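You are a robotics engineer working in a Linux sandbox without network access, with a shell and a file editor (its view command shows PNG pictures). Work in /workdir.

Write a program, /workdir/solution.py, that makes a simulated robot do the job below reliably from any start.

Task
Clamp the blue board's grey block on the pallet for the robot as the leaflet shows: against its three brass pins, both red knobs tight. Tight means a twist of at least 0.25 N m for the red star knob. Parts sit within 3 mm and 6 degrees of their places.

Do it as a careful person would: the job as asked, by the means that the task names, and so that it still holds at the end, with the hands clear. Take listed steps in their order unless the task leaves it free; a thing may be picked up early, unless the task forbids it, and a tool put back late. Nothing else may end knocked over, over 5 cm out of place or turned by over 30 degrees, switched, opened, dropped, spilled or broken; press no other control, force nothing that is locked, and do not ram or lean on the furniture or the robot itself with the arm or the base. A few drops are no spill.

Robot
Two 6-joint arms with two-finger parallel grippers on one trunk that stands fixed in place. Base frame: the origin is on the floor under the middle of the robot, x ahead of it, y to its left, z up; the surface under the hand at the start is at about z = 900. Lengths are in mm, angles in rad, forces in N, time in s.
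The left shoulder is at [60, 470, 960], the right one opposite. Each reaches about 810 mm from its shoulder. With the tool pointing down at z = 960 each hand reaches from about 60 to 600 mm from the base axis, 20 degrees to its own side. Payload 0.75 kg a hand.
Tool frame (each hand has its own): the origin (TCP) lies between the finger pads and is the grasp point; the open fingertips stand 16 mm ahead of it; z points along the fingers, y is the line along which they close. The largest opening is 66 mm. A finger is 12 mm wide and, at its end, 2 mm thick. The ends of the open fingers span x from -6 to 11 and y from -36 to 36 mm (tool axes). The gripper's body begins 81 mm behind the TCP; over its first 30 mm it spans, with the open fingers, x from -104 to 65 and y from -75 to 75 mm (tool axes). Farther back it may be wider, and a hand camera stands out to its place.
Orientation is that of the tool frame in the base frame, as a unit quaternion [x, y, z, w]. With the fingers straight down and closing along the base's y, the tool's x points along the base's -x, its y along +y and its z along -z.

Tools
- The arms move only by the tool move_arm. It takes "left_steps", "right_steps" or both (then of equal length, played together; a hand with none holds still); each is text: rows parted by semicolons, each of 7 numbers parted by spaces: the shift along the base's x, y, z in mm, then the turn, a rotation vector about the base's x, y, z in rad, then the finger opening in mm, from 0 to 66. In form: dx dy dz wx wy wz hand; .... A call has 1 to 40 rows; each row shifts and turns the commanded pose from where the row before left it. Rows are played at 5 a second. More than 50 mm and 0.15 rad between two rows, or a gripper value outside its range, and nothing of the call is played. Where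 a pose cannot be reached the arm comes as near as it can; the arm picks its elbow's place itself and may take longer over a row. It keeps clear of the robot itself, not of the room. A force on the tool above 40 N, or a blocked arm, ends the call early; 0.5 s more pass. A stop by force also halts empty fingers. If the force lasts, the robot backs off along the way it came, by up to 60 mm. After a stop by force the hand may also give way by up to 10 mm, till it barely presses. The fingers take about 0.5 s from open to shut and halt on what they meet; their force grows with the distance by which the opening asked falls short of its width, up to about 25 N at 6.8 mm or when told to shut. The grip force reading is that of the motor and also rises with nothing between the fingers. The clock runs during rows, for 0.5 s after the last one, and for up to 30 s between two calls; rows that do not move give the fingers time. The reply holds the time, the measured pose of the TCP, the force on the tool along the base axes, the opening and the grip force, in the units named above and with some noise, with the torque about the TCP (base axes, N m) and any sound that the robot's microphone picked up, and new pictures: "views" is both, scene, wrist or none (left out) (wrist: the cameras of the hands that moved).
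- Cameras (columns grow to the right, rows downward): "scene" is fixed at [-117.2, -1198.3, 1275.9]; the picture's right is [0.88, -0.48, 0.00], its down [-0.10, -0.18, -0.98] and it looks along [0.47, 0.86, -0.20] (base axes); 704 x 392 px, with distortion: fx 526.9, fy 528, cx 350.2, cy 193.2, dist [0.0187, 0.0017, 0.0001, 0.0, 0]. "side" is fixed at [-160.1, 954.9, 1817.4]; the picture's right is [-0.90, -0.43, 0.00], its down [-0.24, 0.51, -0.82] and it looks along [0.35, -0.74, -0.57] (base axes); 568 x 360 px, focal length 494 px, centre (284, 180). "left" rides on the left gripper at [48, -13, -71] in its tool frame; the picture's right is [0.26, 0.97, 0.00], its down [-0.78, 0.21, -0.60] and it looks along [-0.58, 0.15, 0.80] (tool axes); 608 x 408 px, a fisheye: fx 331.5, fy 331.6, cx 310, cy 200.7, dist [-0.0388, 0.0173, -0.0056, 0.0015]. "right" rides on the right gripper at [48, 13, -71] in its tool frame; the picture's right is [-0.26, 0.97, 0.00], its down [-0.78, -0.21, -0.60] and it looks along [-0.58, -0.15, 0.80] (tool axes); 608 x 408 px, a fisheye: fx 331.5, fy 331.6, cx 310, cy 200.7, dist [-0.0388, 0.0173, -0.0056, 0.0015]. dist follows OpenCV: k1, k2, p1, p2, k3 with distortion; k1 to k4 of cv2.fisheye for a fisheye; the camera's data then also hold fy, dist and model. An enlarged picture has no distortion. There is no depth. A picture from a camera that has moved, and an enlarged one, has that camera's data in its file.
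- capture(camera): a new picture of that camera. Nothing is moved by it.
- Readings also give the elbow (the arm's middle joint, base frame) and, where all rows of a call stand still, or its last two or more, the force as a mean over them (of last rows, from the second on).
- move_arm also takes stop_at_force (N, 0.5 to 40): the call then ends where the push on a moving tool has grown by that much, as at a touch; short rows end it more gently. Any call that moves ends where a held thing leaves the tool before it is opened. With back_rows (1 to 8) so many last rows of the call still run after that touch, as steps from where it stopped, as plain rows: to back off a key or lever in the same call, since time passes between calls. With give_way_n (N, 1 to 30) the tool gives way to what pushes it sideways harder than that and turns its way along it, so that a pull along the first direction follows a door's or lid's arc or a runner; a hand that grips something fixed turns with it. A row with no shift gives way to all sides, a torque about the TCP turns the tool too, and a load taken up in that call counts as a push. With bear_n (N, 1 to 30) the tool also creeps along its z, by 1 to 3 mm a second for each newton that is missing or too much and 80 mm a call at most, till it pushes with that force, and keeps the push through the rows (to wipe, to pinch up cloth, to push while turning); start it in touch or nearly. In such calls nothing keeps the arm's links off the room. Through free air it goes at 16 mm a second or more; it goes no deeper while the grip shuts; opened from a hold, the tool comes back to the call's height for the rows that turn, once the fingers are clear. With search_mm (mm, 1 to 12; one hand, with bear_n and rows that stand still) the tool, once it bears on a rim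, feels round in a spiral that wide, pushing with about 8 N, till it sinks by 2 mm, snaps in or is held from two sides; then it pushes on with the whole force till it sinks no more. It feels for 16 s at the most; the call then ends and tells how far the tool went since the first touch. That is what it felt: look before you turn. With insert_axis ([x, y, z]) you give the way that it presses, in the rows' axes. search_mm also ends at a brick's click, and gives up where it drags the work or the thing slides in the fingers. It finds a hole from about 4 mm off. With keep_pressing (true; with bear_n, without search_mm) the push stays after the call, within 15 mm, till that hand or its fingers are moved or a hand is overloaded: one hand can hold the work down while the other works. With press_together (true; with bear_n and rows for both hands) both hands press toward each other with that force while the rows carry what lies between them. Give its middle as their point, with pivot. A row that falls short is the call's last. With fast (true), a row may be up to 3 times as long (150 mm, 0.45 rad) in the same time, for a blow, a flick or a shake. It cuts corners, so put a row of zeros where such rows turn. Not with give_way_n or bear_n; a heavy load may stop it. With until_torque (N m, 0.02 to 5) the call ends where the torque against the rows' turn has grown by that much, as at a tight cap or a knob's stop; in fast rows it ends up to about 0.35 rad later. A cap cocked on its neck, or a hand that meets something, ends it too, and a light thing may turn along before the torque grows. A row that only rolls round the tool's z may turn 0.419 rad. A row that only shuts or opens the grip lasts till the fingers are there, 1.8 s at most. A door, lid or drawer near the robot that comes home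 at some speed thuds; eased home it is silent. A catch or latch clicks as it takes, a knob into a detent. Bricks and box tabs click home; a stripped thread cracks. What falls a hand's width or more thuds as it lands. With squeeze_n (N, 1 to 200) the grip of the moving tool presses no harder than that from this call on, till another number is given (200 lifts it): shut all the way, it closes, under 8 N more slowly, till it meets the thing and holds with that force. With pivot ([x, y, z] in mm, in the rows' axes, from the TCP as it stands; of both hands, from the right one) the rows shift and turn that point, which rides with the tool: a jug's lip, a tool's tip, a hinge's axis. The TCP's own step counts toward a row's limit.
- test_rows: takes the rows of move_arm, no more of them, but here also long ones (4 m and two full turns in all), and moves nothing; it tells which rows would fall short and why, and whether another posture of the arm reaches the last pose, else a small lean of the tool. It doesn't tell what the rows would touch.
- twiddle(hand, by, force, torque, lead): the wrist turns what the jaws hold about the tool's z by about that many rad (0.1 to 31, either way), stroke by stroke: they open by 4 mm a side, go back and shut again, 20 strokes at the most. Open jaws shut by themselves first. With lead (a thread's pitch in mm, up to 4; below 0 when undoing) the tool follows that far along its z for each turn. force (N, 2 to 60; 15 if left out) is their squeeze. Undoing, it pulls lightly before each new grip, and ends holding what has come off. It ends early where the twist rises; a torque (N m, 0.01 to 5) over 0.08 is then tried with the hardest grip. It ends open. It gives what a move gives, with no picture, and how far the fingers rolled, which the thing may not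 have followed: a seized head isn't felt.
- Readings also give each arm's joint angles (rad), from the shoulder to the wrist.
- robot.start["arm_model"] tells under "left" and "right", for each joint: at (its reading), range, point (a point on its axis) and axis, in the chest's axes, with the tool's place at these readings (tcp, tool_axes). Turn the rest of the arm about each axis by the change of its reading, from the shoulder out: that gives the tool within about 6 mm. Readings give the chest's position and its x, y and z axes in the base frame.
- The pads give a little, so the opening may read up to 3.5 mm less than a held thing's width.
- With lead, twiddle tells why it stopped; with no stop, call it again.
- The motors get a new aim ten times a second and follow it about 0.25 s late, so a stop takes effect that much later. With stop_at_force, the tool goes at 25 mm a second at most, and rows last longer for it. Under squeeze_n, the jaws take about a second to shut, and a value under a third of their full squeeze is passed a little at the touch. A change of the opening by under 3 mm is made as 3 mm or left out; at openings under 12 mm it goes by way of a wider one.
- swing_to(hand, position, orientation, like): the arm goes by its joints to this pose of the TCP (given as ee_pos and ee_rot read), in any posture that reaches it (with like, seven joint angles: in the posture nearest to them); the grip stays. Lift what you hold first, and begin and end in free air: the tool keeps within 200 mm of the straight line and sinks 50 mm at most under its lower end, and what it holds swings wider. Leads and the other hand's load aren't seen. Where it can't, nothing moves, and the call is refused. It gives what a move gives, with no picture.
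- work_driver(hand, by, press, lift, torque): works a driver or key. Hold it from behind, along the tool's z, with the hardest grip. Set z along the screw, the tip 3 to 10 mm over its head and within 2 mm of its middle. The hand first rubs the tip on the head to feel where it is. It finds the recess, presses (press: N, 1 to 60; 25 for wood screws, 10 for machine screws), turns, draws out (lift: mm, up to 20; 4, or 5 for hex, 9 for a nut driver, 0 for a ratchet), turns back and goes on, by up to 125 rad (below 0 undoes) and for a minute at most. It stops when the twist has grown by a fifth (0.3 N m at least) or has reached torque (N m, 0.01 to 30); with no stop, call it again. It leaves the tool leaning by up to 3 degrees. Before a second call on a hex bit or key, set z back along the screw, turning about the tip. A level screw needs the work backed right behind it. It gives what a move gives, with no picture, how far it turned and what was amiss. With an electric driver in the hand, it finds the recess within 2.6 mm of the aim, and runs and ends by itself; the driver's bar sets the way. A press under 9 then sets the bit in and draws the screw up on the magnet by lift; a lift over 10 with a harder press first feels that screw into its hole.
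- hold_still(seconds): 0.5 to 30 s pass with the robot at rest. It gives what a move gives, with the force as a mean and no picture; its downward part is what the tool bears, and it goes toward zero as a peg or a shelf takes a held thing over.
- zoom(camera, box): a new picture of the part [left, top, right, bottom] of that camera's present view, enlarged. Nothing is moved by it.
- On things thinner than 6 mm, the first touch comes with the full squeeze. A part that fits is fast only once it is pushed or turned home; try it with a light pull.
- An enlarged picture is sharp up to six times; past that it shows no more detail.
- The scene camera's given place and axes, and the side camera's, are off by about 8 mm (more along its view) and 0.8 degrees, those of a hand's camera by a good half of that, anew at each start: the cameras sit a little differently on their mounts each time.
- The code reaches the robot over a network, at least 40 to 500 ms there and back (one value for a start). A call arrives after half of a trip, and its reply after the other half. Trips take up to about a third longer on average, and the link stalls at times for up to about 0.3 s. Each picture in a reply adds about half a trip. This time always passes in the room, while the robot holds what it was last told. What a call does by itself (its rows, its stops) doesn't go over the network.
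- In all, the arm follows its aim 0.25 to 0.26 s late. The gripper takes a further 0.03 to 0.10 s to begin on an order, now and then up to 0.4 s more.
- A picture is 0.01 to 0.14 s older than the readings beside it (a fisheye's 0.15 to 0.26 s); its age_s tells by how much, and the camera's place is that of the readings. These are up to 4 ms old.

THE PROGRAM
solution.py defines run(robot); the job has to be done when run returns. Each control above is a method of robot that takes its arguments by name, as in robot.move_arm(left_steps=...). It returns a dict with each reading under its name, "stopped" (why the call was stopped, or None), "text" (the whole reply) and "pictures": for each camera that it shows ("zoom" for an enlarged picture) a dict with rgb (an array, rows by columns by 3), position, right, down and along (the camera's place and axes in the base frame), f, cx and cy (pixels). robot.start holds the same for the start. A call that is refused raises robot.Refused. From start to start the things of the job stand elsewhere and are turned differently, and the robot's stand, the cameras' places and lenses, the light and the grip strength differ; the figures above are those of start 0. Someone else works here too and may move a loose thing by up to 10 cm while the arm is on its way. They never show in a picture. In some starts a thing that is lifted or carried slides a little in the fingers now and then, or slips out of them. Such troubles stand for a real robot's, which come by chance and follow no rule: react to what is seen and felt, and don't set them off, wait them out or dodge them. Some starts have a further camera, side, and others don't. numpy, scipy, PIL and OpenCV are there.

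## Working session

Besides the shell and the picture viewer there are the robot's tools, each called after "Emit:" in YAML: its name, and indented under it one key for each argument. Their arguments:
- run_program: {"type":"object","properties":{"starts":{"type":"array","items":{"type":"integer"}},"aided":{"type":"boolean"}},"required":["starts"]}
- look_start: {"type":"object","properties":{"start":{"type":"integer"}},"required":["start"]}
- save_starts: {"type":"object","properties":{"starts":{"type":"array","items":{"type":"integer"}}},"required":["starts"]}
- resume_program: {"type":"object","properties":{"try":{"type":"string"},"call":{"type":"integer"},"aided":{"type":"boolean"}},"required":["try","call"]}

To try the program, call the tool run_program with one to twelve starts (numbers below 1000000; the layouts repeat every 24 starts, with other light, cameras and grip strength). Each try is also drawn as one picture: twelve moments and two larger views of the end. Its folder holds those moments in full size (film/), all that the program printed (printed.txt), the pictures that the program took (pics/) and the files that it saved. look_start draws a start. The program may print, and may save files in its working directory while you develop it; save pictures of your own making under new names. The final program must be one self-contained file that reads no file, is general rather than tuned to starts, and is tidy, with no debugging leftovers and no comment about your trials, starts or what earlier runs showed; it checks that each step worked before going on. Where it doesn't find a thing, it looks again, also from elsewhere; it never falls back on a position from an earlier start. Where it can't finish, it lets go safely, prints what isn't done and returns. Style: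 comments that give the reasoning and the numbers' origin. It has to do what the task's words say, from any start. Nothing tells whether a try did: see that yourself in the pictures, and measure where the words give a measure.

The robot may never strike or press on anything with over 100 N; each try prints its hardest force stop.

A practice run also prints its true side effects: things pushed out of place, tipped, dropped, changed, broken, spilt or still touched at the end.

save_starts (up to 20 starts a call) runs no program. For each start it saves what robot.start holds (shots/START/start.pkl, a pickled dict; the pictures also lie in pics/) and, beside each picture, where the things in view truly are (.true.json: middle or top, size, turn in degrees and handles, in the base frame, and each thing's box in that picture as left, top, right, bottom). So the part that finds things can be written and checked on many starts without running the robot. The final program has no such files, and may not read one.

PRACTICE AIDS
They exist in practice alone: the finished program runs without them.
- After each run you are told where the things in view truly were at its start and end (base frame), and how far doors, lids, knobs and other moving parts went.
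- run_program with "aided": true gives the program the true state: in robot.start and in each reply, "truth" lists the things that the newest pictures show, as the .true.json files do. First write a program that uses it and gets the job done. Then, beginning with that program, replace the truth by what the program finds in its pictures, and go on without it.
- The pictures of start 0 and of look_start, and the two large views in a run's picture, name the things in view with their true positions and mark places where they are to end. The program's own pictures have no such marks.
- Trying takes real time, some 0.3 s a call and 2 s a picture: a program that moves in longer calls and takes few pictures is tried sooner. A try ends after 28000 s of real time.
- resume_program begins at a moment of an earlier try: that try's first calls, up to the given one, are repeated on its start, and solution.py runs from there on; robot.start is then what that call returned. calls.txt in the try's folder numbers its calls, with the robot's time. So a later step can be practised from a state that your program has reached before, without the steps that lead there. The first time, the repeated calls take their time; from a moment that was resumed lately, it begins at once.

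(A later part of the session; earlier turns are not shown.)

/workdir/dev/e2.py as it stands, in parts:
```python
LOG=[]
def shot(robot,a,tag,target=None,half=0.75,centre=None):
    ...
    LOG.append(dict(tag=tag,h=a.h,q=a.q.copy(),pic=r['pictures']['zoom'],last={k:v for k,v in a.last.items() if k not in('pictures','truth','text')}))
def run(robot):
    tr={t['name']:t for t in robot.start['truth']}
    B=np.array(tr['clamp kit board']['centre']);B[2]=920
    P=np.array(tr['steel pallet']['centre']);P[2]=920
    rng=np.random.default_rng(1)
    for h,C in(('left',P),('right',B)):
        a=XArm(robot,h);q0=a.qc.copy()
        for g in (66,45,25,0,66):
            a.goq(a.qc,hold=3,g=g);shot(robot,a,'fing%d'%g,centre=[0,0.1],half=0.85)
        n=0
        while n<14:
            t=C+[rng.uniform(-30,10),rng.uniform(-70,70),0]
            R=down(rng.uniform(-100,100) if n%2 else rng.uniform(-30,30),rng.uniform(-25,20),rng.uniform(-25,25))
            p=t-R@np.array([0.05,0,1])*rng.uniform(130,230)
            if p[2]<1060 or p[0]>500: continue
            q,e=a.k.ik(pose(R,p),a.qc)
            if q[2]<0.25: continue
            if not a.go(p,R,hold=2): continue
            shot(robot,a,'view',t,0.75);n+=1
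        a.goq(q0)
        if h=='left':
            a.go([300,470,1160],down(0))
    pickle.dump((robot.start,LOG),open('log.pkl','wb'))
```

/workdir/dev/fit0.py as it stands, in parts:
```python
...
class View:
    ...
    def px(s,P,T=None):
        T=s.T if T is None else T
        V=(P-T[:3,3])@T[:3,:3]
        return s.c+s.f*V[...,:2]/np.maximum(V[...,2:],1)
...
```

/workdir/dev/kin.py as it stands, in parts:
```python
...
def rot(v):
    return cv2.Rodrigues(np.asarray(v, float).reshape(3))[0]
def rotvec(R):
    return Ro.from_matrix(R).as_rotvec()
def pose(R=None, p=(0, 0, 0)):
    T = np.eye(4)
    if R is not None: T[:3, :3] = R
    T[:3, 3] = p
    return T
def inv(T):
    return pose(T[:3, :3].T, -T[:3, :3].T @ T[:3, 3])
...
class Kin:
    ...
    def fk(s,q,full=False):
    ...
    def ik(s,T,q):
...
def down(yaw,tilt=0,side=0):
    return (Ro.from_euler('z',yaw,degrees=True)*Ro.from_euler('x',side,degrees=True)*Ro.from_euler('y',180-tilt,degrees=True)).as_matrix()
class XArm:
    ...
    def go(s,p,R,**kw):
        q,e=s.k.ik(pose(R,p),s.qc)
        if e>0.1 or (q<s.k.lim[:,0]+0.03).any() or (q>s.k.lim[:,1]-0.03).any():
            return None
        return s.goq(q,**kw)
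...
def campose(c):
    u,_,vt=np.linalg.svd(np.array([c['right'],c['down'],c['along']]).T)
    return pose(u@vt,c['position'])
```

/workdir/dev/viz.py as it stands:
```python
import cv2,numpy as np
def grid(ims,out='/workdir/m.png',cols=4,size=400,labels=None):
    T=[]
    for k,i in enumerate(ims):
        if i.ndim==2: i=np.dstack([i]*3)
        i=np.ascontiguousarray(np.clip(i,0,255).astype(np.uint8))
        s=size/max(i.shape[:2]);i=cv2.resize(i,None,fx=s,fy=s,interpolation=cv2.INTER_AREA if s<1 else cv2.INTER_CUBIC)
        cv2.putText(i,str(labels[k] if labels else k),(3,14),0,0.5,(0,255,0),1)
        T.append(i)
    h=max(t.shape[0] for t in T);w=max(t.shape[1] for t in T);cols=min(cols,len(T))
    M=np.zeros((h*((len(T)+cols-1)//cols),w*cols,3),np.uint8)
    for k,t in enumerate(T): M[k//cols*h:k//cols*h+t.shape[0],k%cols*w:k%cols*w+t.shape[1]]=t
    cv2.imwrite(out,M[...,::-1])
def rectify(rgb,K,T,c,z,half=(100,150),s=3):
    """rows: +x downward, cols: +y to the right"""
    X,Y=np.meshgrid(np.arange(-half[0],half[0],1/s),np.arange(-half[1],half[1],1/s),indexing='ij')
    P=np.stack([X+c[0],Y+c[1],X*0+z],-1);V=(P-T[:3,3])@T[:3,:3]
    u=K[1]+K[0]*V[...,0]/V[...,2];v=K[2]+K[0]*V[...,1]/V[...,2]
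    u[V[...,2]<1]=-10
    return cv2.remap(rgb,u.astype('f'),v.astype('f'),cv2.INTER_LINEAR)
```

```bash
cd /workdir; cat > a3.py <<'E'
import sys,json;sys.path.insert(0,'dev')
from fit0 import *
from scipy.optimize import least_squares
np.set_printoptions(linewidth=220,suppress=True,precision=1)
D=pickle.load(open('pnp.pkl','rb'))[:-1]
def grav(k,q):
    T,J,P,A,L=k.fk(q,True)
    C=[(1,0.8,(P[1]+P[2])/2),(2,0.32,P[2]*.7+P[4]*.3),(3,0.41,P[2]*.2+P[4]*.8),(4,0.12,P[4]+T[:3,2]*45),(5,0.6,P[4]+T[:3,2]*110-T[:3,0]*10)]
    return np.array([sum(np.cross(c-P[j],[0,0,-9.81e-3*m])@A[j] for i,m,c in C if i>=j) for j in range(6)])
for s in (6,7,4):
    st=pickle.load(open(f'shots/{s}/start.pkl','rb'));k=Kin(st,'left');S=[d for d in D if d['s']==s]
    Xs=[inv(k.fk(d['q']))@d['read'] for d in S]
    X0=pose(Ro.from_matrix([x[:3,:3] for x in Xs]).mean().as_matrix(),np.mean([x[:3,3] for x in Xs],0))
    for d in S: d['qq']=k.ik(d['read']@inv(X0),d['q'])[0];d['g']=grav(k,d['q'])
    for key in('q','qq'):
      for name,sg in [('off+mount',[20]*6+[5]*3+[30]*3+[0]*6+[0]*6),('+sag',[20]*6+[5]*3+[30]*3+[0,5,5,30,30,0]+[0]*6),('+base',[20]*6+[5]*3+[30]*3+[0,5,5,30,30,0]+[4]*3+[10]*3)]:
        sg=np.array(sg,float)
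        def err(x):
            x=x*sg;X=X0@pose(rot(x[9:12]/1000),x[6:9]);E=[]
            for d in S:
                T=pose(None,[60,470,960])@pose(rot(x[21:24]/1000),x[18:21])@pose(None,[-60,-470,-960])@k.fk(d[key]+x[:6]/1000+x[12:18]*d['g']/1000)@X
                E.append(np.r_[T[:3,3]-d['T'][:3,3],200*rotvec(T[:3,:3]@d['T'][:3,:3].T)])
            return np.array(E)
        x=least_squares(lambda x:np.r_[err(x).ravel()/.5,x],np.zeros(24)).x
        y=x*sg;print(s,key,name,err(x).std(0).round(2).tolist(),y[:6],y[6:9],y[9:12],y[13:17],y[18:])
E
python3 a3.py
```

```text
6 q off+mount [0.26, 0.43, 0.37, 0.34, 0.24, 0.24] [  2.9   3.9   5.2 -10.5  -1.3   2. ] [-2.6  1.3 -3.5] [5.2 7.4 5.5] [0. 0. 0. 0.] [0. 0. 0. 0. 0. 0.]
6 q +sag [0.29, 0.42, 0.27, 0.33, 0.25, 0.25] [  2.8   5.1  -3.2 -10.2  -0.4   2. ] [-2.6  1.3 -3.5] [4.6 7.2 5.5] [-0.1  2.3  3.  -3.7] [0. 0. 0. 0. 0. 0.]
6 q +base [0.21, 0.38, 0.19, 0.31, 0.27, 0.17] [ 1.2  3.5  1.7 -9.7  5.   1.7] [-2.5  1.6 -3.7] [4.7 6.6 5.6] [ 0.1  0.5  8.  -0.6] [ 1.4 -0.9 -2.4 -0.5 -4.2 -0.3]
6 qq off+mount [0.37, 0.51, 0.33, 0.36, 0.2, 0.23] [ 5.4  3.3  4.4 -9.9  1.2  2.7] [-2.3  1.7 -2.7] [4.  8.4 3.8] [0. 0. 0. 0.] [0. 0. 0. 0. 0. 0.]
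6 qq +sag [0.4, 0.5, 0.25, 0.35, 0.23, 0.24] [ 5.4  4.4 -1.5 -9.7  1.7  2.7] [-2.3  1.7 -2.7] [3.6 8.3 3.8] [-0.1  1.6  0.9 -1.8] [0. 0. 0. 0. 0. 0.]
6 qq +base [0.28, 0.43, 0.17, 0.29, 0.19, 0.14] [ 1.2  2.4  3.9 -9.1  6.9  1.4] [-1.8  2.2 -3.1] [3.8 6.1 4.7] [-0.1 -0.4  3.5 -0. ] [ 0.8 -2.  -2.2  0.9 -1.5 -0.3]
7 q off+mount [0.44, 0.49, 0.61, 0.16, 0.22, 0.28] [ 15.   14.1 -11.4 -39.2  20.1   3.3] [ 0.3 -2.6  1.8] [ 3.3  7.9 -4.1] [0. 0. 0. 0.] [0. 0. 0. 0. 0. 0.]
7 q +sag [0.49, 0.46, 0.37, 0.18, 0.3, 0.26] [ 14.9  17.4 -25.4 -39.3  19.5   3.2] [ 0.3 -2.5  1.4] [ 4.   7.8 -3.9] [-0.5  4.2 -5.9 -5.6] [0. 0. 0. 0. 0. 0.]
7 q +base [0.21, 0.18, 0.24, 0.16, 0.15, 0.12] [  9.3   4.2  -8.3 -35.5  24.8   2.4] [ 0.4 -1.4 -0.3] [ 3.5  6.2 -3. ] [-0.5  0.6 -5.9 -5.7] [ 3.1 -1.4 -4.2  5.2  1.8 -2.3]
7 qq off+mount [0.5, 0.53, 0.7, 0.11, 0.16, 0.2] [ 14.9  17.7 -14.9 -38.8  19.7   3.1] [ 0.7 -2.8  0.8] [ 3.4  8.3 -3.9] [0. 0. 0. 0.] [0. 0. 0. 0. 0. 0.]
7 qq +sag [0.55, 0.47, 0.35, 0.15, 0.33, 0.2] [ 14.7  23.2 -27.1 -38.9  18.    3. ] [ 0.7 -2.7  0.3] [ 4.4  8.1 -3.7] [-0.9  3.8 -8.4 -3. ] [0. 0. 0. 0. 0. 0.]
7 qq +base [0.14, 0.15, 0.13, 0.06, 0.1, 0.1] [  9.3   6.3  -6.3 -35.6  22.6   2.2] [ 0.8 -2.1 -0.9] [ 3.2  6.5 -3. ] [-0.5  0.2 -4.6 -3. ] [ 3.7 -1.8 -3.4  4.5  1.6 -2.3]
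4 q off+mount [0.97, 1.7, 1.5, 0.49, 0.37, 0.33] [  9.9 -18.5  29.7 -10.2 -45.4   3.3] [ 1.8 -2.8  6.9] [ 0.7  5.9 -8.9] [0. 0. 0. 0.] [0. 0. 0. 0. 0. 0.]
4 q +sag [0.87, 1.64, 0.6, 0.8, 0.64, 0.29] [  9.6 -28.8  50.5  -9.9 -41.9   3.5] [ 1.5 -3.4  8. ] [ -0.2   3.9 -10.1] [ 1.6 -6.7 26.1  8. ] [0. 0. 0. 0. 0. 0.]
4 q +base [0.22, 0.4, 0.21, 0.31, 0.32, 0.14] [  2.    2.4   1.2 -11.  -38.8   1.9] [ 0.8 -0.9  5.5] [ 3.   3.4 -4.4] [-0.1  0.2 -0.1 -1.8] [-7.3  0.1 -3.1 -1.8 -1.  -0.5]
4 qq off+mount [1.12, 1.9, 1.77, 0.54, 0.38, 0.32] [ 10.5 -22.4  33.1  -9.3 -44.    3.6] [ 1.7 -2.5  8. ] [-0.3  6.3 -9.1] [0. 0. 0. 0.] [0. 0. 0. 0. 0. 0.]
4 qq +sag [1.02, 1.84, 0.66, 0.91, 0.71, 0.28] [ 10.2 -34.7  59.4  -9.  -40.    3.7] [ 1.3 -3.2  9.3] [ -1.4   3.9 -10.4] [ 1.9 -8.4 30.2 10.1] [0. 0. 0. 0. 0. 0.]
4 qq +base [0.25, 0.43, 0.13, 0.35, 0.24, 0.04] [  1.7   2.3   3.2 -10.3 -38.    2. ] [ 0.5 -0.7  6.9] [ 2.   3.4 -3.9] [ 0.  -0.1  2.2 -0.2] [-8.4  0.2 -2.6 -3.  -2.3 -0.4]
```

```bash
cd /workdir; python3 - <<'E'
s=open('dev/e2.py').read()
s=s[:s.index('def run')]+'''
def run(robot):
    a=XArm(robot,'right');c=robot.start['pictures']['scene'];Tc=campose(c)
    p=np.array([330,-480,1150.]);d=p-Tc[:3,3];d/=np.linalg.norm(d)
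    z=np.array([0,0,-1.]);z=z-d*(z@d);z/=np.linalg.norm(z)
    for x in(-d,np.cross(d,z)):
        R=np.c_[x,np.cross(z,x),z]
        a.go(p+z*50,R,hold=3,g=30)
        for off,hw in((25,45),(90,100)):
            v=(inv(Tc)@np.r_[p+z*(50-off),1])[:3];u=v[:2]/v[2]*c['f']+[c['cx'],c['cy']]
            r=robot.zoom(camera='scene',box=[int(max(0,t)) for t in(u[0]-hw,u[1]-hw,u[0]+hw,u[1]+hw)])
            LOG.append(dict(tag='grip',pic=r['pictures']['zoom'],T=a.k.fk(a.q)))
    print(r.keys())
    a.go([300,-300,1120],down(0),g=66)
    for t in robot.start['truth']:
        if any(n in t['name'] for n in('pin','pillar','knob','strap','block')):
            C=np.array(t['centre']);az=np.degrees(np.arctan2(C[1]+470,C[0]-60))
            for tilt,dy in((15,0),(35,-15)):
                R=down(az+dy,tilt);p=C-R[:,2]*110;p[2]=max(p[2],1040)
                if a.go(p,R,hold=2): shot(robot,a,t['name'],C,0.35);LOG[-1]['truth']=t
    pickle.dump((robot.start,LOG),open('log.pkl','wb'))
'''
open('solution.py','w').write(open('dev/kin.py').read()+s)
E
```

```text
(no output)
```

Emit:
run_program:
  starts: [3]
  aided: true

```text
start 3: the program ran to its end; ended at 103 s after 47 calls; force stops 0; side effects: none; picture: runs/006_start3/film.png
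truly, at the start (base frame, mm): brass stop pin middle [330.0, -85.0, 925.0], turned -90.0 degrees; brass stop pin middle [275.0, -139.0, 919.0], turned -179.0 degrees; brass stop pin middle [330.0, -185.0, 925.0], turned -90.0 degrees; small grey block middle [390.0, -135.0, 952.0], turned -90.0 degrees; heel pillar middle [381.0, -17.0, 911.0], turned 179.0 degrees; black clamp strap middle [328.0, -295.0, 933.0], turned -90.0 degrees; heel pillar middle [528.0, -132.0, 911.0], turned 91.0 degrees; black clamp strap middle [388.0, -295.0, 933.0], turned -90.0 degrees; red star knob middle [453.0, -240.0, 935.0], turned -90.0 degrees; red star knob middle [453.0, -320.0, 935.0], turned -90.0 degrees; steel pallet middle [460.0, 120.0, 955.0], turned -90.0 degrees; clamp kit board middle [390.0, -210.0, 913.0], turned -90.0 degrees; red T-handle vice wrench middle [599.0, -201.0, 912.0], turned -85.0 degrees; swarf tin middle [590.0, -320.0, 925.0], turned -90.0 degrees; pallet leaflet middle [703.0, 81.0, 1033.0], turned -91.0 degrees; paint brush middle [580.0, -510.0, 908.0], turned -82.0 degrees
truly, at the end (base frame, mm): brass stop pin middle [330.0, -85.0, 925.0], turned -90.0 degrees; brass stop pin middle [275.0, -139.0, 919.0], turned -179.0 degrees; brass stop pin middle [330.0, -185.0, 925.0], turned -90.0 degrees; small grey block middle [390.0, -135.0, 952.0], turned -90.0 degrees; heel pillar middle [381.0, -17.0, 911.0], turned 179.0 degrees; black clamp strap middle [328.0, -295.0, 933.0], turned -90.0 degrees; heel pillar middle [528.0, -132.0, 911.0], turned 91.0 degrees; black clamp strap middle [388.0, -295.0, 933.0], turned -90.0 degrees; red star knob middle [453.0, -240.0, 935.0], turned -90.0 degrees; red star knob middle [453.0, -320.0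, 935.0], turned -90.0 degrees; clamp kit board middle [390.0, -210.0, 913.0], turned -90.0 degrees; swarf tin middle [590.0, -320.0, 925.0], turned -90.0 degrees; red T-handle vice wrench middle [599.0, -201.0, 912.0], turned -85.0 degrees; steel pallet middle [460.0, 120.0, 955.0], turned -90.0 degrees; paint brush middle [580.0, -510.0, 908.0], turned -82.0 degrees; aluminium blank middle [760.0, -440.0, 920.0], turned -86.0 degrees
dict_keys(['stopped', 'text', '1.96 times; it has an f, cx and cy of its own', 'truth', 'pictures'])
```

```bash
cd /workdir; cat > a1.py <<'E'
import sys,json;sys.path.insert(0,'dev')
from fit0 import *
st,L=pickle.load(open('runs/006_start3/log.pkl','rb'))
ims=[]
for i,l in enumerate(L[:4]):
    v=View(l['pic']);T=l['T'];ax=1 if i<2 else 0
    hw,z0,stp=(70,-105,10) if i%2==0 else (140,-240,20)
    A,Z=np.meshgrid(np.linspace(-hw,hw,700),np.linspace(z0,z0+2*hw,700))
    u=v.px(T[:3,3]+A[...,None]*T[:3,ax]+Z[...,None]*T[:3,2]).astype('f')
    im=cv2.remap(v.rgb,u[...,0],u[...,1],cv2.INTER_CUBIC);im=(255*(im/255)**.55).astype(np.uint8)
    for a in range(-hw,hw,stp):
        for z in range(z0//stp*stp,z0+2*hw,stp):
            p=(int((a+hw)*350/hw),int((z-z0)*350/hw));cv2.circle(im,p,3 if a==0 and z==0 else 1,(255,0,0) if a==0 or z==0 else (255,255,0),-1)
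    ims.append(im)
grid(ims,cols=2,size=700)
grid([l['pic']['rgb'] for l in L[4:]],'m2.png',cols=5,size=320,labels=range(4,len(L)))
E
python3 a1.py
```

```text
(no output)
```

View /workdir/m.png

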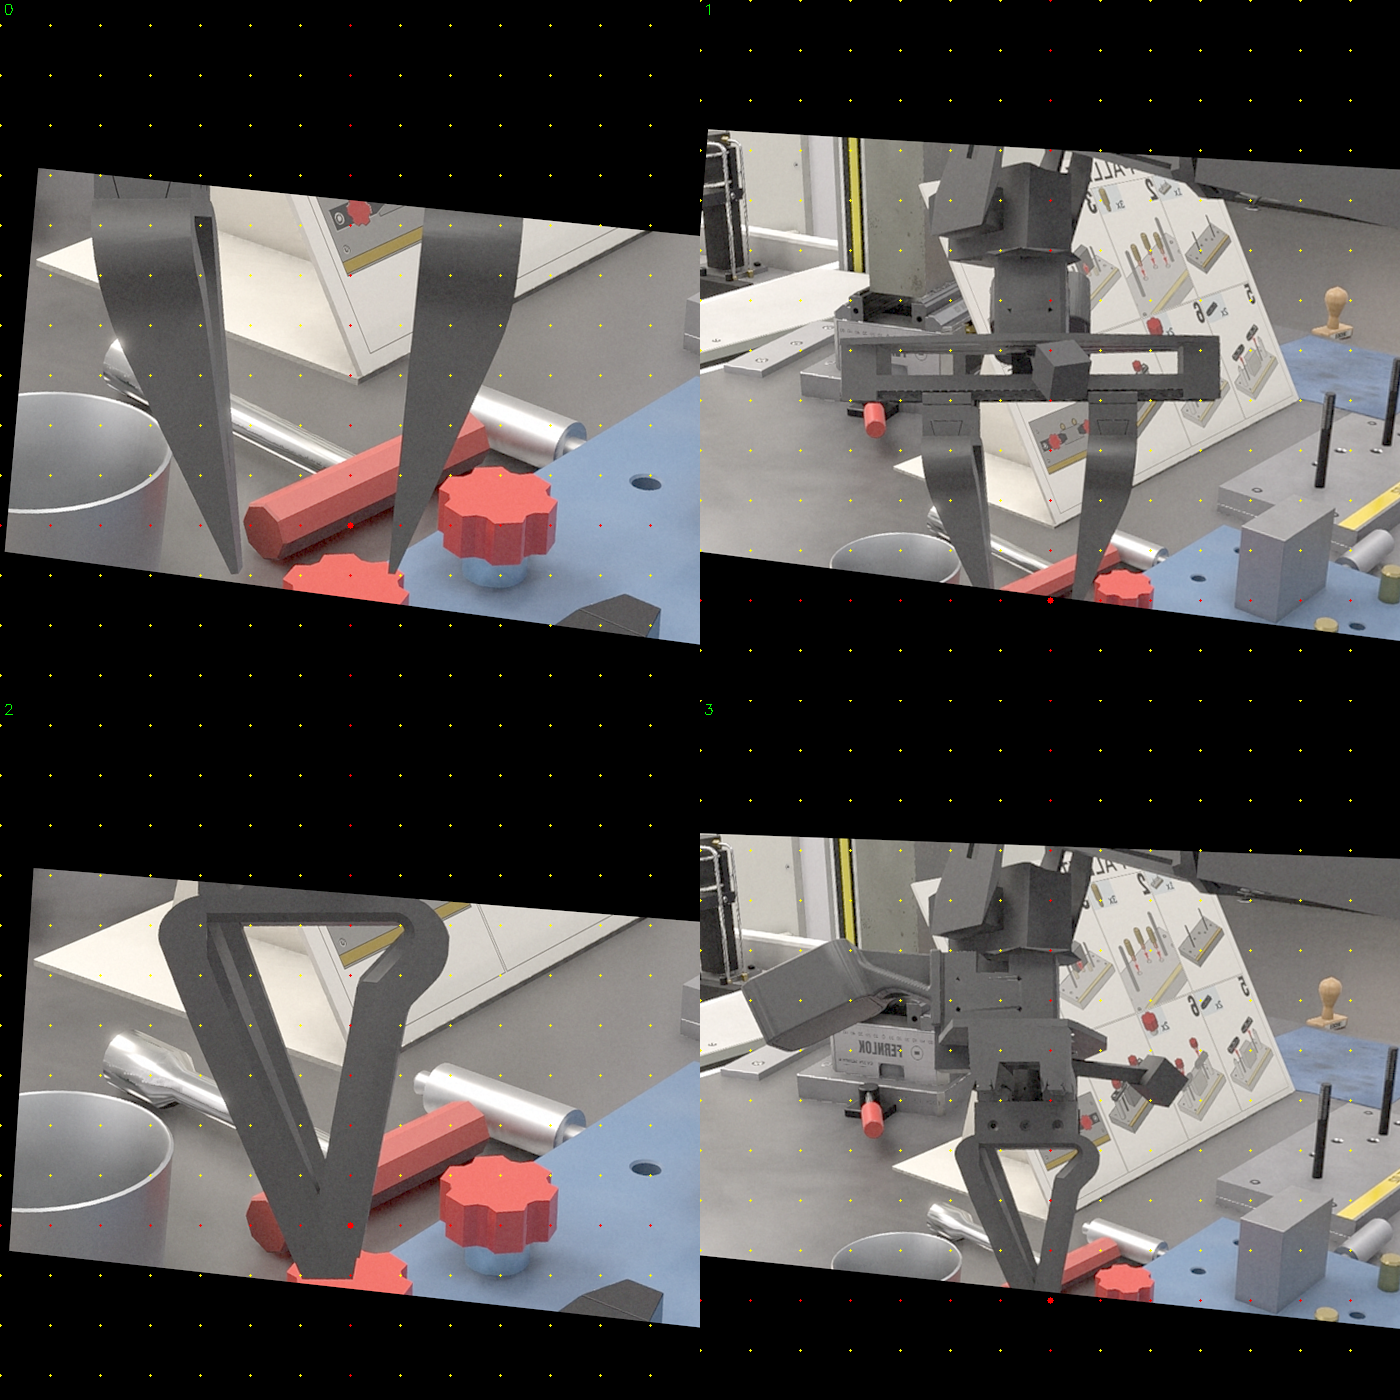

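View /workdir/m2.png

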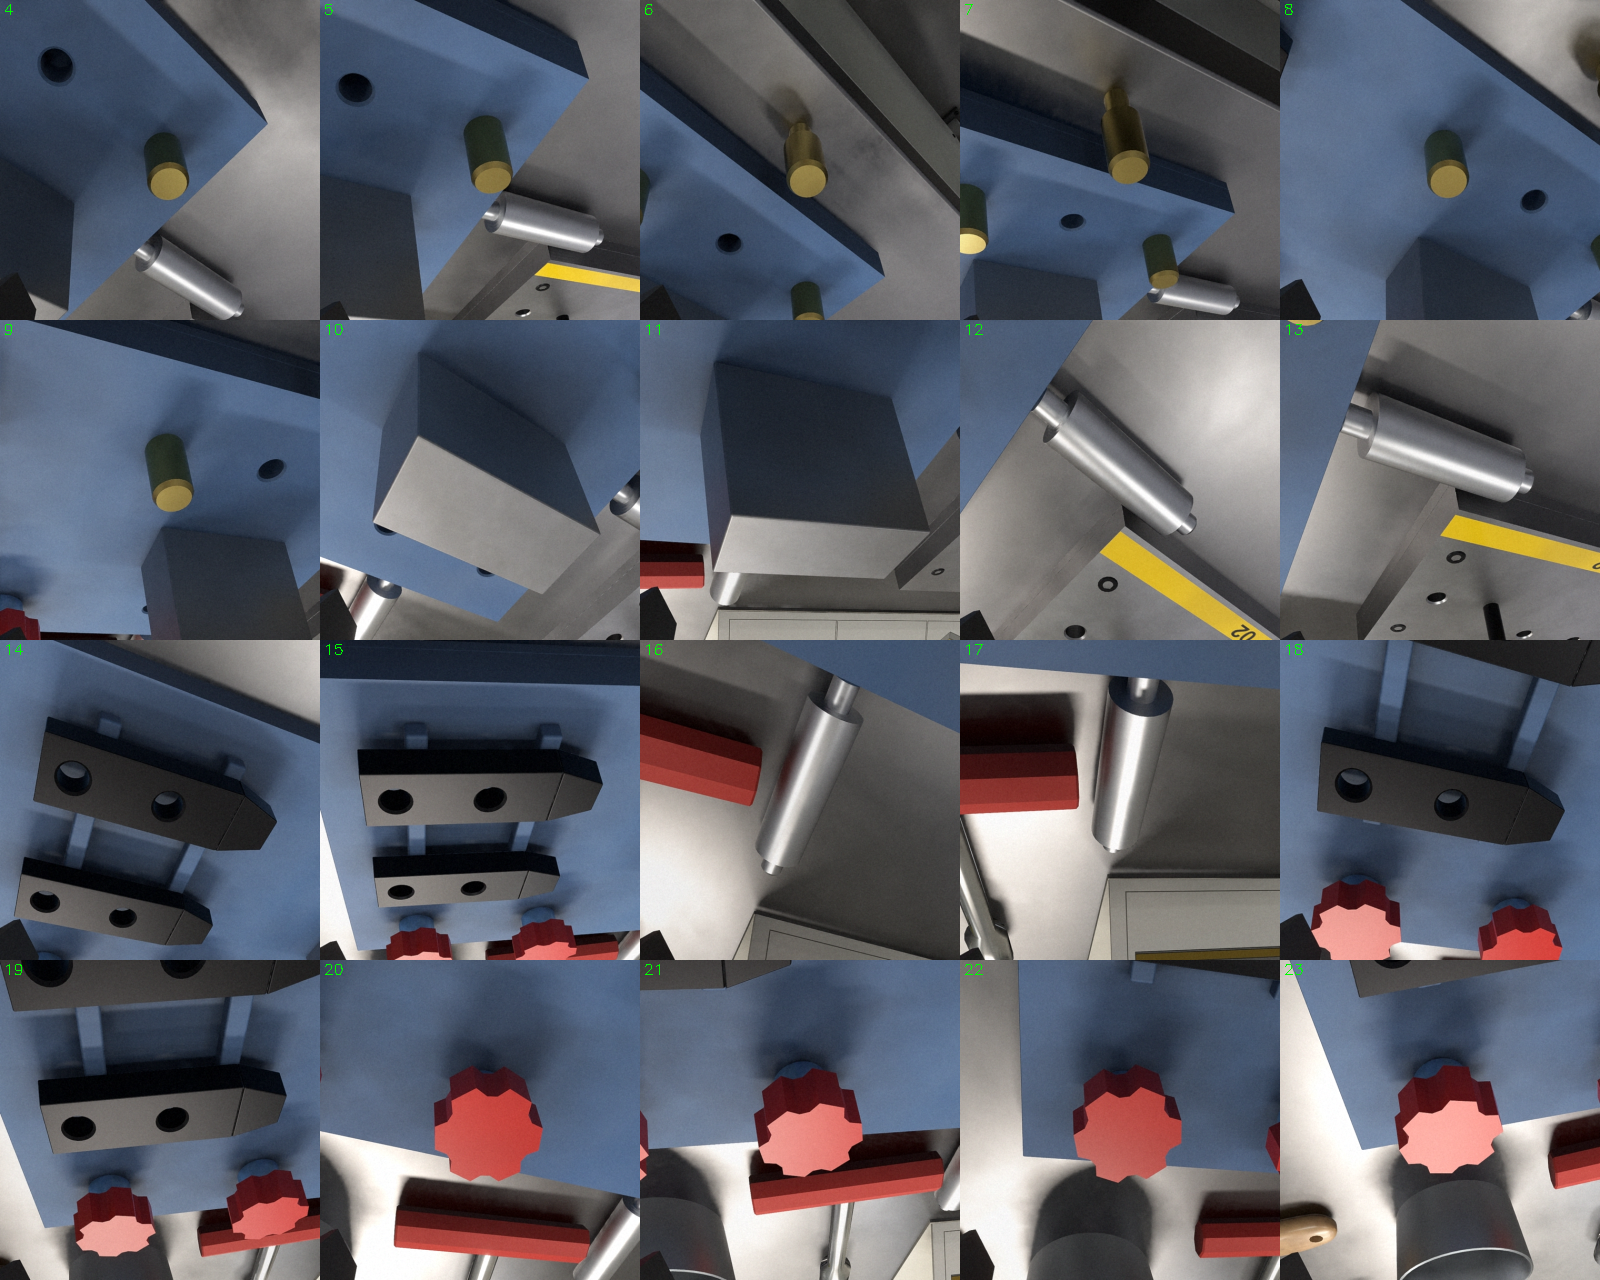

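```bash
mkdir -p /workdir/src; cd /workdir
cat > build.py <<'E'
import sys,glob
final='final' in sys.argv
s=''
for f in sorted(glob.glob('/workdir/src/*.py')):
    s+=open(f).read().rstrip('\n')+'\n\n\n'
s=s.rstrip('\n')+'\n'
if final: s=''.join(l for l in s.splitlines(True) if not l.rstrip().endswith('#DBG'))
else:
    s+='\n\n'+open('/workdir/dev/trace.py').read()
    open('/workdir/lib.py','w').write(s)
    for a in sys.argv[1:]: s+='\n\n'+open(a).read()
open('/workdir/solution.py','w').write(s)
E
cat > dev/trace.py <<'E'
import pickle, time, os
TRACE = {'on': False, 'n': 0, 'now': 0}
def say(*a):
    with np.printoptions(precision=2, suppress=True, linewidth=200):
        t = '%6.1f ' % TRACE['now'] + ' '.join('%.2f' % x if isinstance(x, (float, np.floating)) else str(x) for x in a)
    if TRACE['on']:
        open('log.txt', 'a').write(t + '\n')
    elif TRACE.get('echo'):
        print(t)
def keep(tag, **d):
    if TRACE['on']:
        with open('trace.pkl', 'ab') as f:
            pickle.dump(dict(tag=tag, t=TRACE['now'], **d), f)
E
cat > src/10_geometry.py <<'E'
import cv2
import numpy as np
from scipy.spatial.transform import Rotation

# ---------------------------------------------------------------- geometry
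# Lengths are in mm, angles in rad, poses are 4 x 4 matrices (or stacks of them).

DEG = np.pi / 180
EX, EY, EZ = np.eye(3)
norm = np.linalg.norm


class Setback(Exception):
    """A step did not work; the caller looks again and retries."""


def unit(v):
    return v / (norm(v, axis=-1, keepdims=True) + 1e-12)


def pose(R=np.eye(3), p=(0, 0, 0)):
    R, p = np.asarray(R, float), np.asarray(p, float)
    T = np.zeros(np.broadcast_shapes(R.shape[:-2], p.shape[:-1]) + (4, 4))
    T[..., :3, :3], T[..., :3, 3], T[..., 3, 3] = R, p, 1
    return T


def shift(x=0, y=0, z=0):
    return pose(p=np.stack(np.broadcast_arrays(x, y, z), -1))


def rot(vector):
    return Rotation.from_rotvec(vector).as_matrix()


def rotvec(R):
    return Rotation.from_matrix(R).as_rotvec()


def turn(axis, angle):
    return pose(rot(np.multiply.outer(angle, axis)))


def inv(T):
    Rt = np.swapaxes(T[..., :3, :3], -1, -2)
    return pose(Rt, -(Rt @ T[..., :3, 3:])[..., 0])


def apply(T, points):
    """Points under one pose, or (n, 3) points under each pose of a stack."""
    p = T[:3, 3] if T.ndim == 2 else T[:, None, :3, 3]
    return np.asarray(points, float) @ np.swapaxes(T[..., :3, :3], -1, -2) + p


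def nudge(T, twist):
    """T shifted by twist[:3] and turned about its own origin by twist[3:], in outer axes."""
    return pose(rot(twist[..., 3:]) @ T[:3, :3], T[:3, 3] + twist[..., :3])


def gap(A, B):
    """The twist for which nudge(A, twist) is B."""
    return np.r_[B[:3, 3] - A[:3, 3], rotvec(B[:3, :3] @ A[:3, :3].T)]


def spread(sigmas, R=np.eye(3)):
    """Covariance of a twist with these standard deviations along the axes R."""
    M = np.kron(np.eye(2), R) * np.asarray(sigmas, float)
    return M @ M.T


def yaw_of(v):
    return np.arctan2(v[..., 1], v[..., 0])


def wrap(angle):
    return (angle + np.pi) % (2 * np.pi) - np.pi
E
cat > src/20_shapes.py <<'E'
# ---------------------------------------------------------------- shapes
# One description of each thing serves to find its edges in a picture, to tell
# what it hides and to keep the hand clear of it. An edge sample is a row of
# 12: place, tangent, outward direction and tint. The tint is the mix of R, G
# and B that is stronger inside the edge than outside; ANY takes any contrast.

ANY = np.zeros(3)
DARK = -np.ones(3) / 3
YELLOW = np.array([0.5, 0.5, -1])
BLUE = np.array([-1.0, 0, 1])
RED = np.array([1, -0.5, -0.5])


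def line(a, b, outward, tint, step):
    a, b = np.asarray(a, float), np.asarray(b, float)
    n = max(1, int(norm(b - a) / step + 0.4))
    along = (np.arange(n)[:, None] + 0.5) / n
    return np.hstack([a + along * (b - a), np.tile(np.r_[unit(b - a), outward, tint], (n, 1))])


def loop(corners, tint, step=4):
    """Edge samples round a level outline that runs anticlockwise."""
    return np.vstack([line(a, b, unit(np.cross(b - a, EZ)), tint, step)
                      for a, b in zip(corners, np.roll(corners, -1, 0))])


def circle(r, z, x=0, y=0, n=24):
    """A polygon whose sides straddle the circle."""
    a = np.arange(n) * 2 * np.pi / n
    r = 2 * r / (1 + np.cos(np.pi / n))
    return np.c_[x + r * np.cos(a), y + r * np.sin(a), np.full(n, z)]


def oblong(x0, x1, y0, y1, z):
    return np.array([[x0, y0, z], [x1, y0, z], [x1, y1, z], [x0, y1, z]], float)


class Solid:
    """A convex solid between a lower and an upper outline."""

    def __init__(self, low, high, tint=ANY, step=4):
        n = len(low)
        sides = unit(np.cross(np.roll(low, -1, 0) - low, high - low))
        self.corners = np.vstack([low, high])
        self.normals = np.vstack([sides, -EZ, EZ])
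        self.offsets = np.r_[(sides * low).sum(1), -low[0, 2], high[0, 2]]
        samples, faces = [], []
        for i in range(n):
            j = (i + 1) % n
            for a, b, pair in ((low[i], low[j], [i, n]), (high[i], high[j], [i, n + 1]),
                               (low[j], high[j], [i, j])):
                samples.append(line(a, b, self.normals[pair].sum(0), tint, step))
                faces += [pair] * len(samples[-1])
        self.samples, self.faces = np.vstack(samples), np.array(faces)
        # The seams between the facets of a round thing show only as its outline.
        self.sharp = self.normals[self.faces].prod(1).sum(1) < 0.9

    def edges(self, eye):
        facing = (self.normals @ eye > self.offsets)[self.faces].sum(1)
        inner = self.samples[(facing == 2) & self.sharp]
        inner[:, 9:] = ANY
        return np.vstack([self.samples[facing == 1], inner])

    def hides(self, eye, points, grow):
        room = self.offsets + grow - self.normals @ eye
        rate = (points - eye) @ self.normals.T
        t = room / np.where(np.abs(rate) < 1e-9, 1e-9, rate)
        enter = np.where(rate < 0, t, 0).max(1, initial=0)
        return enter < np.where(rate >= 0, t, 1).min(1, initial=1)

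    def distance(self, points):
        """Distance from the surface, negative inside; too small rather than too large."""
        return (points @ self.normals.T - self.offsets).max(-1)


def box(x0, x1, y0, y1, z0, z1, tint=ANY, step=4):
    return Solid(oblong(x0, x1, y0, y1, z0), oblong(x0, x1, y0, y1, z1), tint, step)


def rod(r, z0, z1, tint=ANY, x=0, y=0, step=2.5):
    return Solid(circle(r, z0, x, y), circle(r, z1, x, y), tint, step)


class Shape:
    """Solids, and marks (holes, paint) on their level faces."""

    def __init__(self, name, solids, marks=(), drawn=None):
        self.name, self.solids, self.marks = name, solids, list(marks)
        self.drawn = solids if drawn is None else drawn
        self.corners = np.vstack([s.corners for s in solids])
        points = np.vstack([self.corners] + [s.samples[:, :3] for s in solids])
        self.points = points[np.unique(np.round(points / 6), axis=0, return_index=True)[1]]

    def edges(self, eye):
        """The edge samples that an eye at this point of the shape's frame sees."""
        samples = np.vstack([s.edges(eye) for s in self.drawn] + self.marks)
        return samples[~self.hides(eye, samples[:, :3], -0.2)]

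    def hides(self, eye, points, grow):
        return np.any([s.hides(eye, points, grow) for s in self.solids], 0)

    def distance(self, points):
        return np.min([s.distance(points) for s in self.solids], 0)
E
cat > src/30_vision.py <<'E'
# ---------------------------------------------------------------- fitting shapes to pictures

class View:
    """An enlarged (so undistorted) picture, its camera's pose and what blocks its sight."""

    def __init__(self, picture, T):
        self.rgb, self.T = picture["rgb"], T
        self.f, self.centre = picture["f"], np.array([picture["cx"], picture["cy"]])
        self.image = cv2.GaussianBlur(self.rgb.astype(np.float32), (0, 0), 0.9)
        self.size = np.array(self.rgb.shape[1::-1])
        self.hand = []

    def pixels(self, points):
        v = (points - self.T[:3, 3]) @ self.T[:3, :3]
        return self.centre + self.f * v[..., :2] / np.maximum(v[..., 2:], 1)

    def inside(self, pixels):
        return ((pixels > 3) & (pixels < self.size - 4)).all(-1)

    def on_level(self, pixels, z):
        """Where the rays through these pixels meet the level z."""
        rays = np.c_[(pixels - self.centre) / self.f, np.ones(len(pixels))] @ self.T[:3, :3].T
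        return self.T[:3, 3] + rays * (z - self.T[2, 3]) / np.minimum(rays[:, 2:], -0.01)

    def clear(self, points, others=()):
        """Which points are in the picture, behind neither the hand nor the others."""
        free = self.inside(self.pixels(points))
        for shape, T in [*self.hand, *others]:
            back = inv(T)
            free &= ~shape.hides(apply(back, self.T[:3, 3]), apply(back, points), 0.6)
        return free

    def edges(self, shape, T, others=()):
        samples = shape.edges(apply(inv(T), self.T[:3, 3]))
        points = apply(T, samples[:, :3])
        # Drawn 2 mm toward the camera, so that a thing isn't hidden by what it stands on.
        return samples[self.clear(points + 2 * unit(self.T[:3, 3] - points), others)]

    def project(self, samples, T):
        """Pixels and outward normals of edge samples, and how a twist of T moves them outward."""
        points = apply(T, samples[:, :3])
        rays = points - self.T[:3, 3]
        planes = np.cross(rays, samples[:, 3:6] @ T[:3, :3].T)
        planes *= np.where((planes * (samples[:, 6:9] @ T[:3, :3].T)).sum(1) < 0, -1, 1)[:, None]
        planes /= norm(planes @ self.T[:3, :2], axis=1, keepdims=True) + 1e-9
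        rate = planes * self.f / (rays @ self.T[:3, 2])[:, None]
        return (self.pixels(points), planes @ self.T[:3, :2],
                np.hstack([rate, np.cross(points - T[:3, 3], rate)]))

    def colours(self, pixels):
        p = pixels.astype(np.float32)
        return cv2.remap(self.image, p[..., 0], p[..., 1], cv2.INTER_LINEAR,
                         borderMode=cv2.BORDER_REPLICATE)

    def match(self, pixels, normals, tints, reach):
        """How far out along each normal the likeliest edge lies, and its weight (0 to 1)."""
        k = np.arange(-int(reach.max()) - 2, int(reach.max()) + 3)
        track = pixels[:, None] + normals[:, None] * k[:, None]
        aside = normals[:, None, ::-1] * [1.5, -1.5]
        left, right = self.colours(track + aside), self.colours(track - aside)
        profile = (left + right + self.colours(track)) / 3
        fall = profile[:, :-2] - profile[:, 2:]
        # Square roots, so that a step in the dark counts for more than the same in the bright.
        gain = np.sqrt(150 / (profile[:, 1:-1].mean(2) + 40))
        step = gain * np.where(tints.any(1)[:, None], (fall * tints[:, None]).sum(2),
                               norm(fall, axis=2) / 1.7)
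        a, b, c, k = step[:, :-2], step[:, 1:-1], step[:, 2:], k[2:-2]
        # An edge that crosses the expected one at more than about 30 degrees is another's.
        aligned = norm((left - right)[:, 2:-2], axis=2) < 0.9 * norm(fall[:, 1:-1], axis=2)
        peak = (b >= a) & (b > c) & aligned & (np.abs(k) <= reach[:, None])
        merit = peak * np.sqrt(np.clip(b, 0, 60)) * np.exp(-0.8 * (k / reach[:, None]) ** 2)
        best = np.arange(len(pixels)), merit.argmax(1)
        a, b, c = a[best], b[best], c[best]
        offset = k[best[1]] + np.clip(0.5 * (a - c) / np.minimum(a - 2 * b + c, -1e-6), -0.5, 0.5)
        # Steps of up to 3 grey levels are grain.
        return offset, np.clip((b - 3) / 6, 0, 1) * (merit[best] > 0)


class Fit:
    """The pose near T that lays a shape's edges on the pictures' edges.

    prior is the covariance of T. The results: T, its covariance cov, the number
    of edge samples in sight (seen) and the share of them that found an edge (support).
    """

    def __init__(self, shape, T, prior, views, others=(), reaches=(14, 9, 6, 4, 3)):
        start, stiffness = T, np.linalg.inv(prior)
        self.T, self.cov, self.seen, self.support = T, prior, 0, 0.0
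        for reach in reaches:
            found = []
            for view in views:
                samples = view.edges(shape, self.T, others)
                if len(samples):
                    pixels, normals, J = view.project(samples, self.T)
                    doubt = np.sqrt(((J @ prior) * J).sum(1))
                    found.append((J, *view.match(pixels, normals, samples[:, 9:],
                                                 np.minimum(3 + 3 * doubt, reach))))
            if not found:
                self.seen, self.support = 0, 0.0
                return
            J, offset, weight = (np.concatenate(column) for column in zip(*found))
            moved, step = gap(start, self.T), np.zeros(6)
            for _ in range(4):
                w = weight / (1 + ((offset - J @ step) / (0.4 * reach)) ** 2) ** 2
                self.cov = np.linalg.inv(J.T @ (J * w[:, None]) + stiffness)
                step = self.cov @ (J.T @ (w * offset) - stiffness @ moved)
            self.T = nudge(self.T, step)
            self.seen = len(J)
            self.support = np.mean(weight * (np.abs(offset - J @ step) < 1.2))

    @property
    def merit(self):
        """The support, marked down where little of the shape is in sight."""
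        return self.support * self.seen / (self.seen + 25)
E
cat > dev/dims.py <<'E'
import sys;sys.path[:0]=['/workdir','/workdir/dev']
from lib import *
from viz import grid
np.set_printoptions(linewidth=220,suppress=True,precision=2)
def campose(c):
    u,_,vt=np.linalg.svd(np.array([c['right'],c['down'],c['along']]).T)
    return pose(u@vt,c['position'])
def draw(v,items,others=(),im=None,crop=False):
    im=v.rgb.copy() if im is None else im;U=[]
    for shape,T in items:
        E=v.edges(shape,T,others)
        if not len(E): continue
        u,n,J=v.project(E,T);o,w=v.match(u,n,E[:,9:],np.full(len(E),3));U.append(u)
        for p,g in zip(u,(w>.3)&(np.abs(o)<1.2)):
            cv2.circle(im,tuple(np.round(p*4).astype(int).tolist()),4,(0,255,0) if g else (255,0,255),-1,shift=2)
    if crop and U:
        u=np.vstack(U);c=(u.min(0)+u.max(0))/2;h=int(np.ptp(u,axis=0).max()/2+25)
        im=cv2.getRectSubPix(im,(2*h,2*h),tuple(np.round(c)+.5))
    return im
def refine(make,D,cases,reps=4,sig=2,reach=(6,4,3,3,3,3,3,3)):
    """cases: list of dict(T, prior, views, arg)"""
    keys=list(D);D=dict(D)
    for rep in range(reps):
        A=np.eye(len(keys))/sig**2;b=np.zeros(len(keys));cache={};sup=[]
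        for c in cases:
            rows=[]
            for v,arg in zip(c['views'],c.get('args') or [None]*len(c['views'])):
                if arg not in cache: cache[arg]=[make(type('o',(),d),arg) for d in [D]+[{**D,k:D[k]+1e-4} for k in keys]]
                S=cache[arg];T=c['T'];Es=[v.edges(s,T,c.get('others',())) for s in S]
                if len(set(map(len,Es)))>1 or not len(Es[0]): continue
                u,n,J=v.project(Es[0],T);o,w=v.match(u,n,Es[0][:,9:],np.full(len(u),reach[rep]))
                Jd=np.array([((v.pixels(apply(T,e[:,:3]))-u)*n).sum(1)/1e-4 for e in Es[1:]]).T
                rows.append((J,Jd,o,w))
            c['lin']=None
            if not rows: continue
            J,Jd,o,w=(np.concatenate(x) for x in zip(*rows));sup.append(np.mean(w*(np.abs(o)<1.2)));w=w/(1+(o/(.4*reach[rep]))**2)**2
            W=np.linalg.inv(c['prior']);c.setdefault('T0',c['T'])
            Hc=np.linalg.inv(J.T@(J*w[:,None])+W);B=J.T@(Jd*w[:,None]);gc=J.T@(w*o)-W@gap(c['T0'],c['T'])
            A+=Jd.T@(Jd*w[:,None])-B.T@Hc@B;b+=Jd.T@(w*o)-B.T@Hc@gc;c['lin']=Hc,B,gc
        dx=np.linalg.solve(A,b);D={k:D[k]+dx[i] for i,k in enumerate(keys)}
        for c in cases:
            if c['lin']: Hc,B,gc=c['lin'];c['T']=nudge(c['T'],Hc@(gc-B@dx))
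    print(round(np.mean(sup),2),{k:round(float(x),2) for k,x in D.items()})
    return D
E
python3 build.py; cat > a4.py <<'E'
from dev.dims import *
import kin
from scipy.optimize import least_squares
def fingers(d,w):
    S=[]
    for s in(1,-1):
        lo=sorted([s*(w/2+d.a1),s*(w/2+d.b1)]);hi=sorted([s*(w/2+d.a0),s*(w/2+d.b0)])
        S.append(Solid(oblong(d.x2,d.x3,*lo,-25),oblong(d.x0,d.x1,*hi,d.zt),DARK,1.5))
    return Shape('f',S)
D=dict(a0=0,b0=1.5,a1=3.6,b1=19,x0=-2.5,x1=9,x2=-20,x3=17,zt=16)
cases=[];ims=[]
for s in(6,7,4):
    st,L=pickle.load(open(f'runs/005_start{s}/log.pkl','rb'))
    for h in('left','right'):
        X=inv(pose(Rotation.from_quat(st[h+'_ee_rot']).as_matrix(),st[h+'_ee_pos']))@campose(st['pictures'][h])
        S=[l for l in L if l['h']==h and l['tag']!='fing0'][:9];V=[View(l['pic'],X) for l in S];W=[l['last'][h+'_gripper_width'] for l in S];W=[66 if w>65 else w for w in W]
        sh=fingers(type('o',(),D),66);pr=spread([3,3,3,.008,.008,.008]);rng=np.random.default_rng(0)
        f=max((Fit(sh,shift(*rng.normal(0,3,3)),pr,[V[0],V[4],V[5]],reaches=(30,20,14,9,6)) for i in range(10)),key=lambda f:f.support)
        cases.append(dict(T=f.T,T0=np.eye(4),prior=pr,views=V,args=W));print(W[:3],f.support)
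D=refine(fingers,D,cases,8,reach=(16,14,12,9,6,4,3,3))
for c in cases:
    print(gap(np.eye(4),c['T'])*[1,1,1,57,57,57],'cam shift',(inv(c['T'])@c['views'][0].T)[:3,3]-c['views'][0].T[:3,3])
    for i in(2,4): ims.append(draw(c['views'][i],[(fingers(type('o',(),D),c['args'][i]),c['T'])]))
grid(ims[:6],cols=3,size=500)
E
python3 a4.py
```

```text
[66, 44.9, 25.0] 0.3905635648754915
[66, 44.9, 25.0] 0.387996179171621
[66, 45.1, 25.0] 0.41011821992025294
[66, 45.1, 25.0] 0.4157997625504174
[66, 45.1, 25.0] 0.4724383513877203
[66, 45.1, 25.0] 0.4075708518013562
0.34 {'a0': -0.16, 'b0': -0.66, 'a1': 3.72, 'b1': 20.89, 'x0': -1.51, 'x1': 8.32, 'x2': -16.32, 'x3': 21.01, 'zt': 18.2}
[-0.09  3.21  3.32 -0.14 -0.7   1.73] cam shift [-1.28 -4.45 -3.93]
[ 0.57 -2.97 -2.83  1.01 -1.23 -1.33] cam shift [-2.39  2.83  1.56]
[-1.67 -0.25 -3.48 -0.39  5.35 -0.47] cam shift [7.77 1.13 8.49]
[-2.81  0.52 -0.54  1.02 -1.49 -1.45] cam shift [ 0.64 -0.52 -0.99]
[ 2.24 -1.63 -5.73 -0.7  -0.57  1.32] cam shift [-3.16  1.4   5.15]
[ 1.27 -3.12  0.17  0.42 -0.76 -0.8 ] cam shift [-2.44  3.24 -0.9 ]
```

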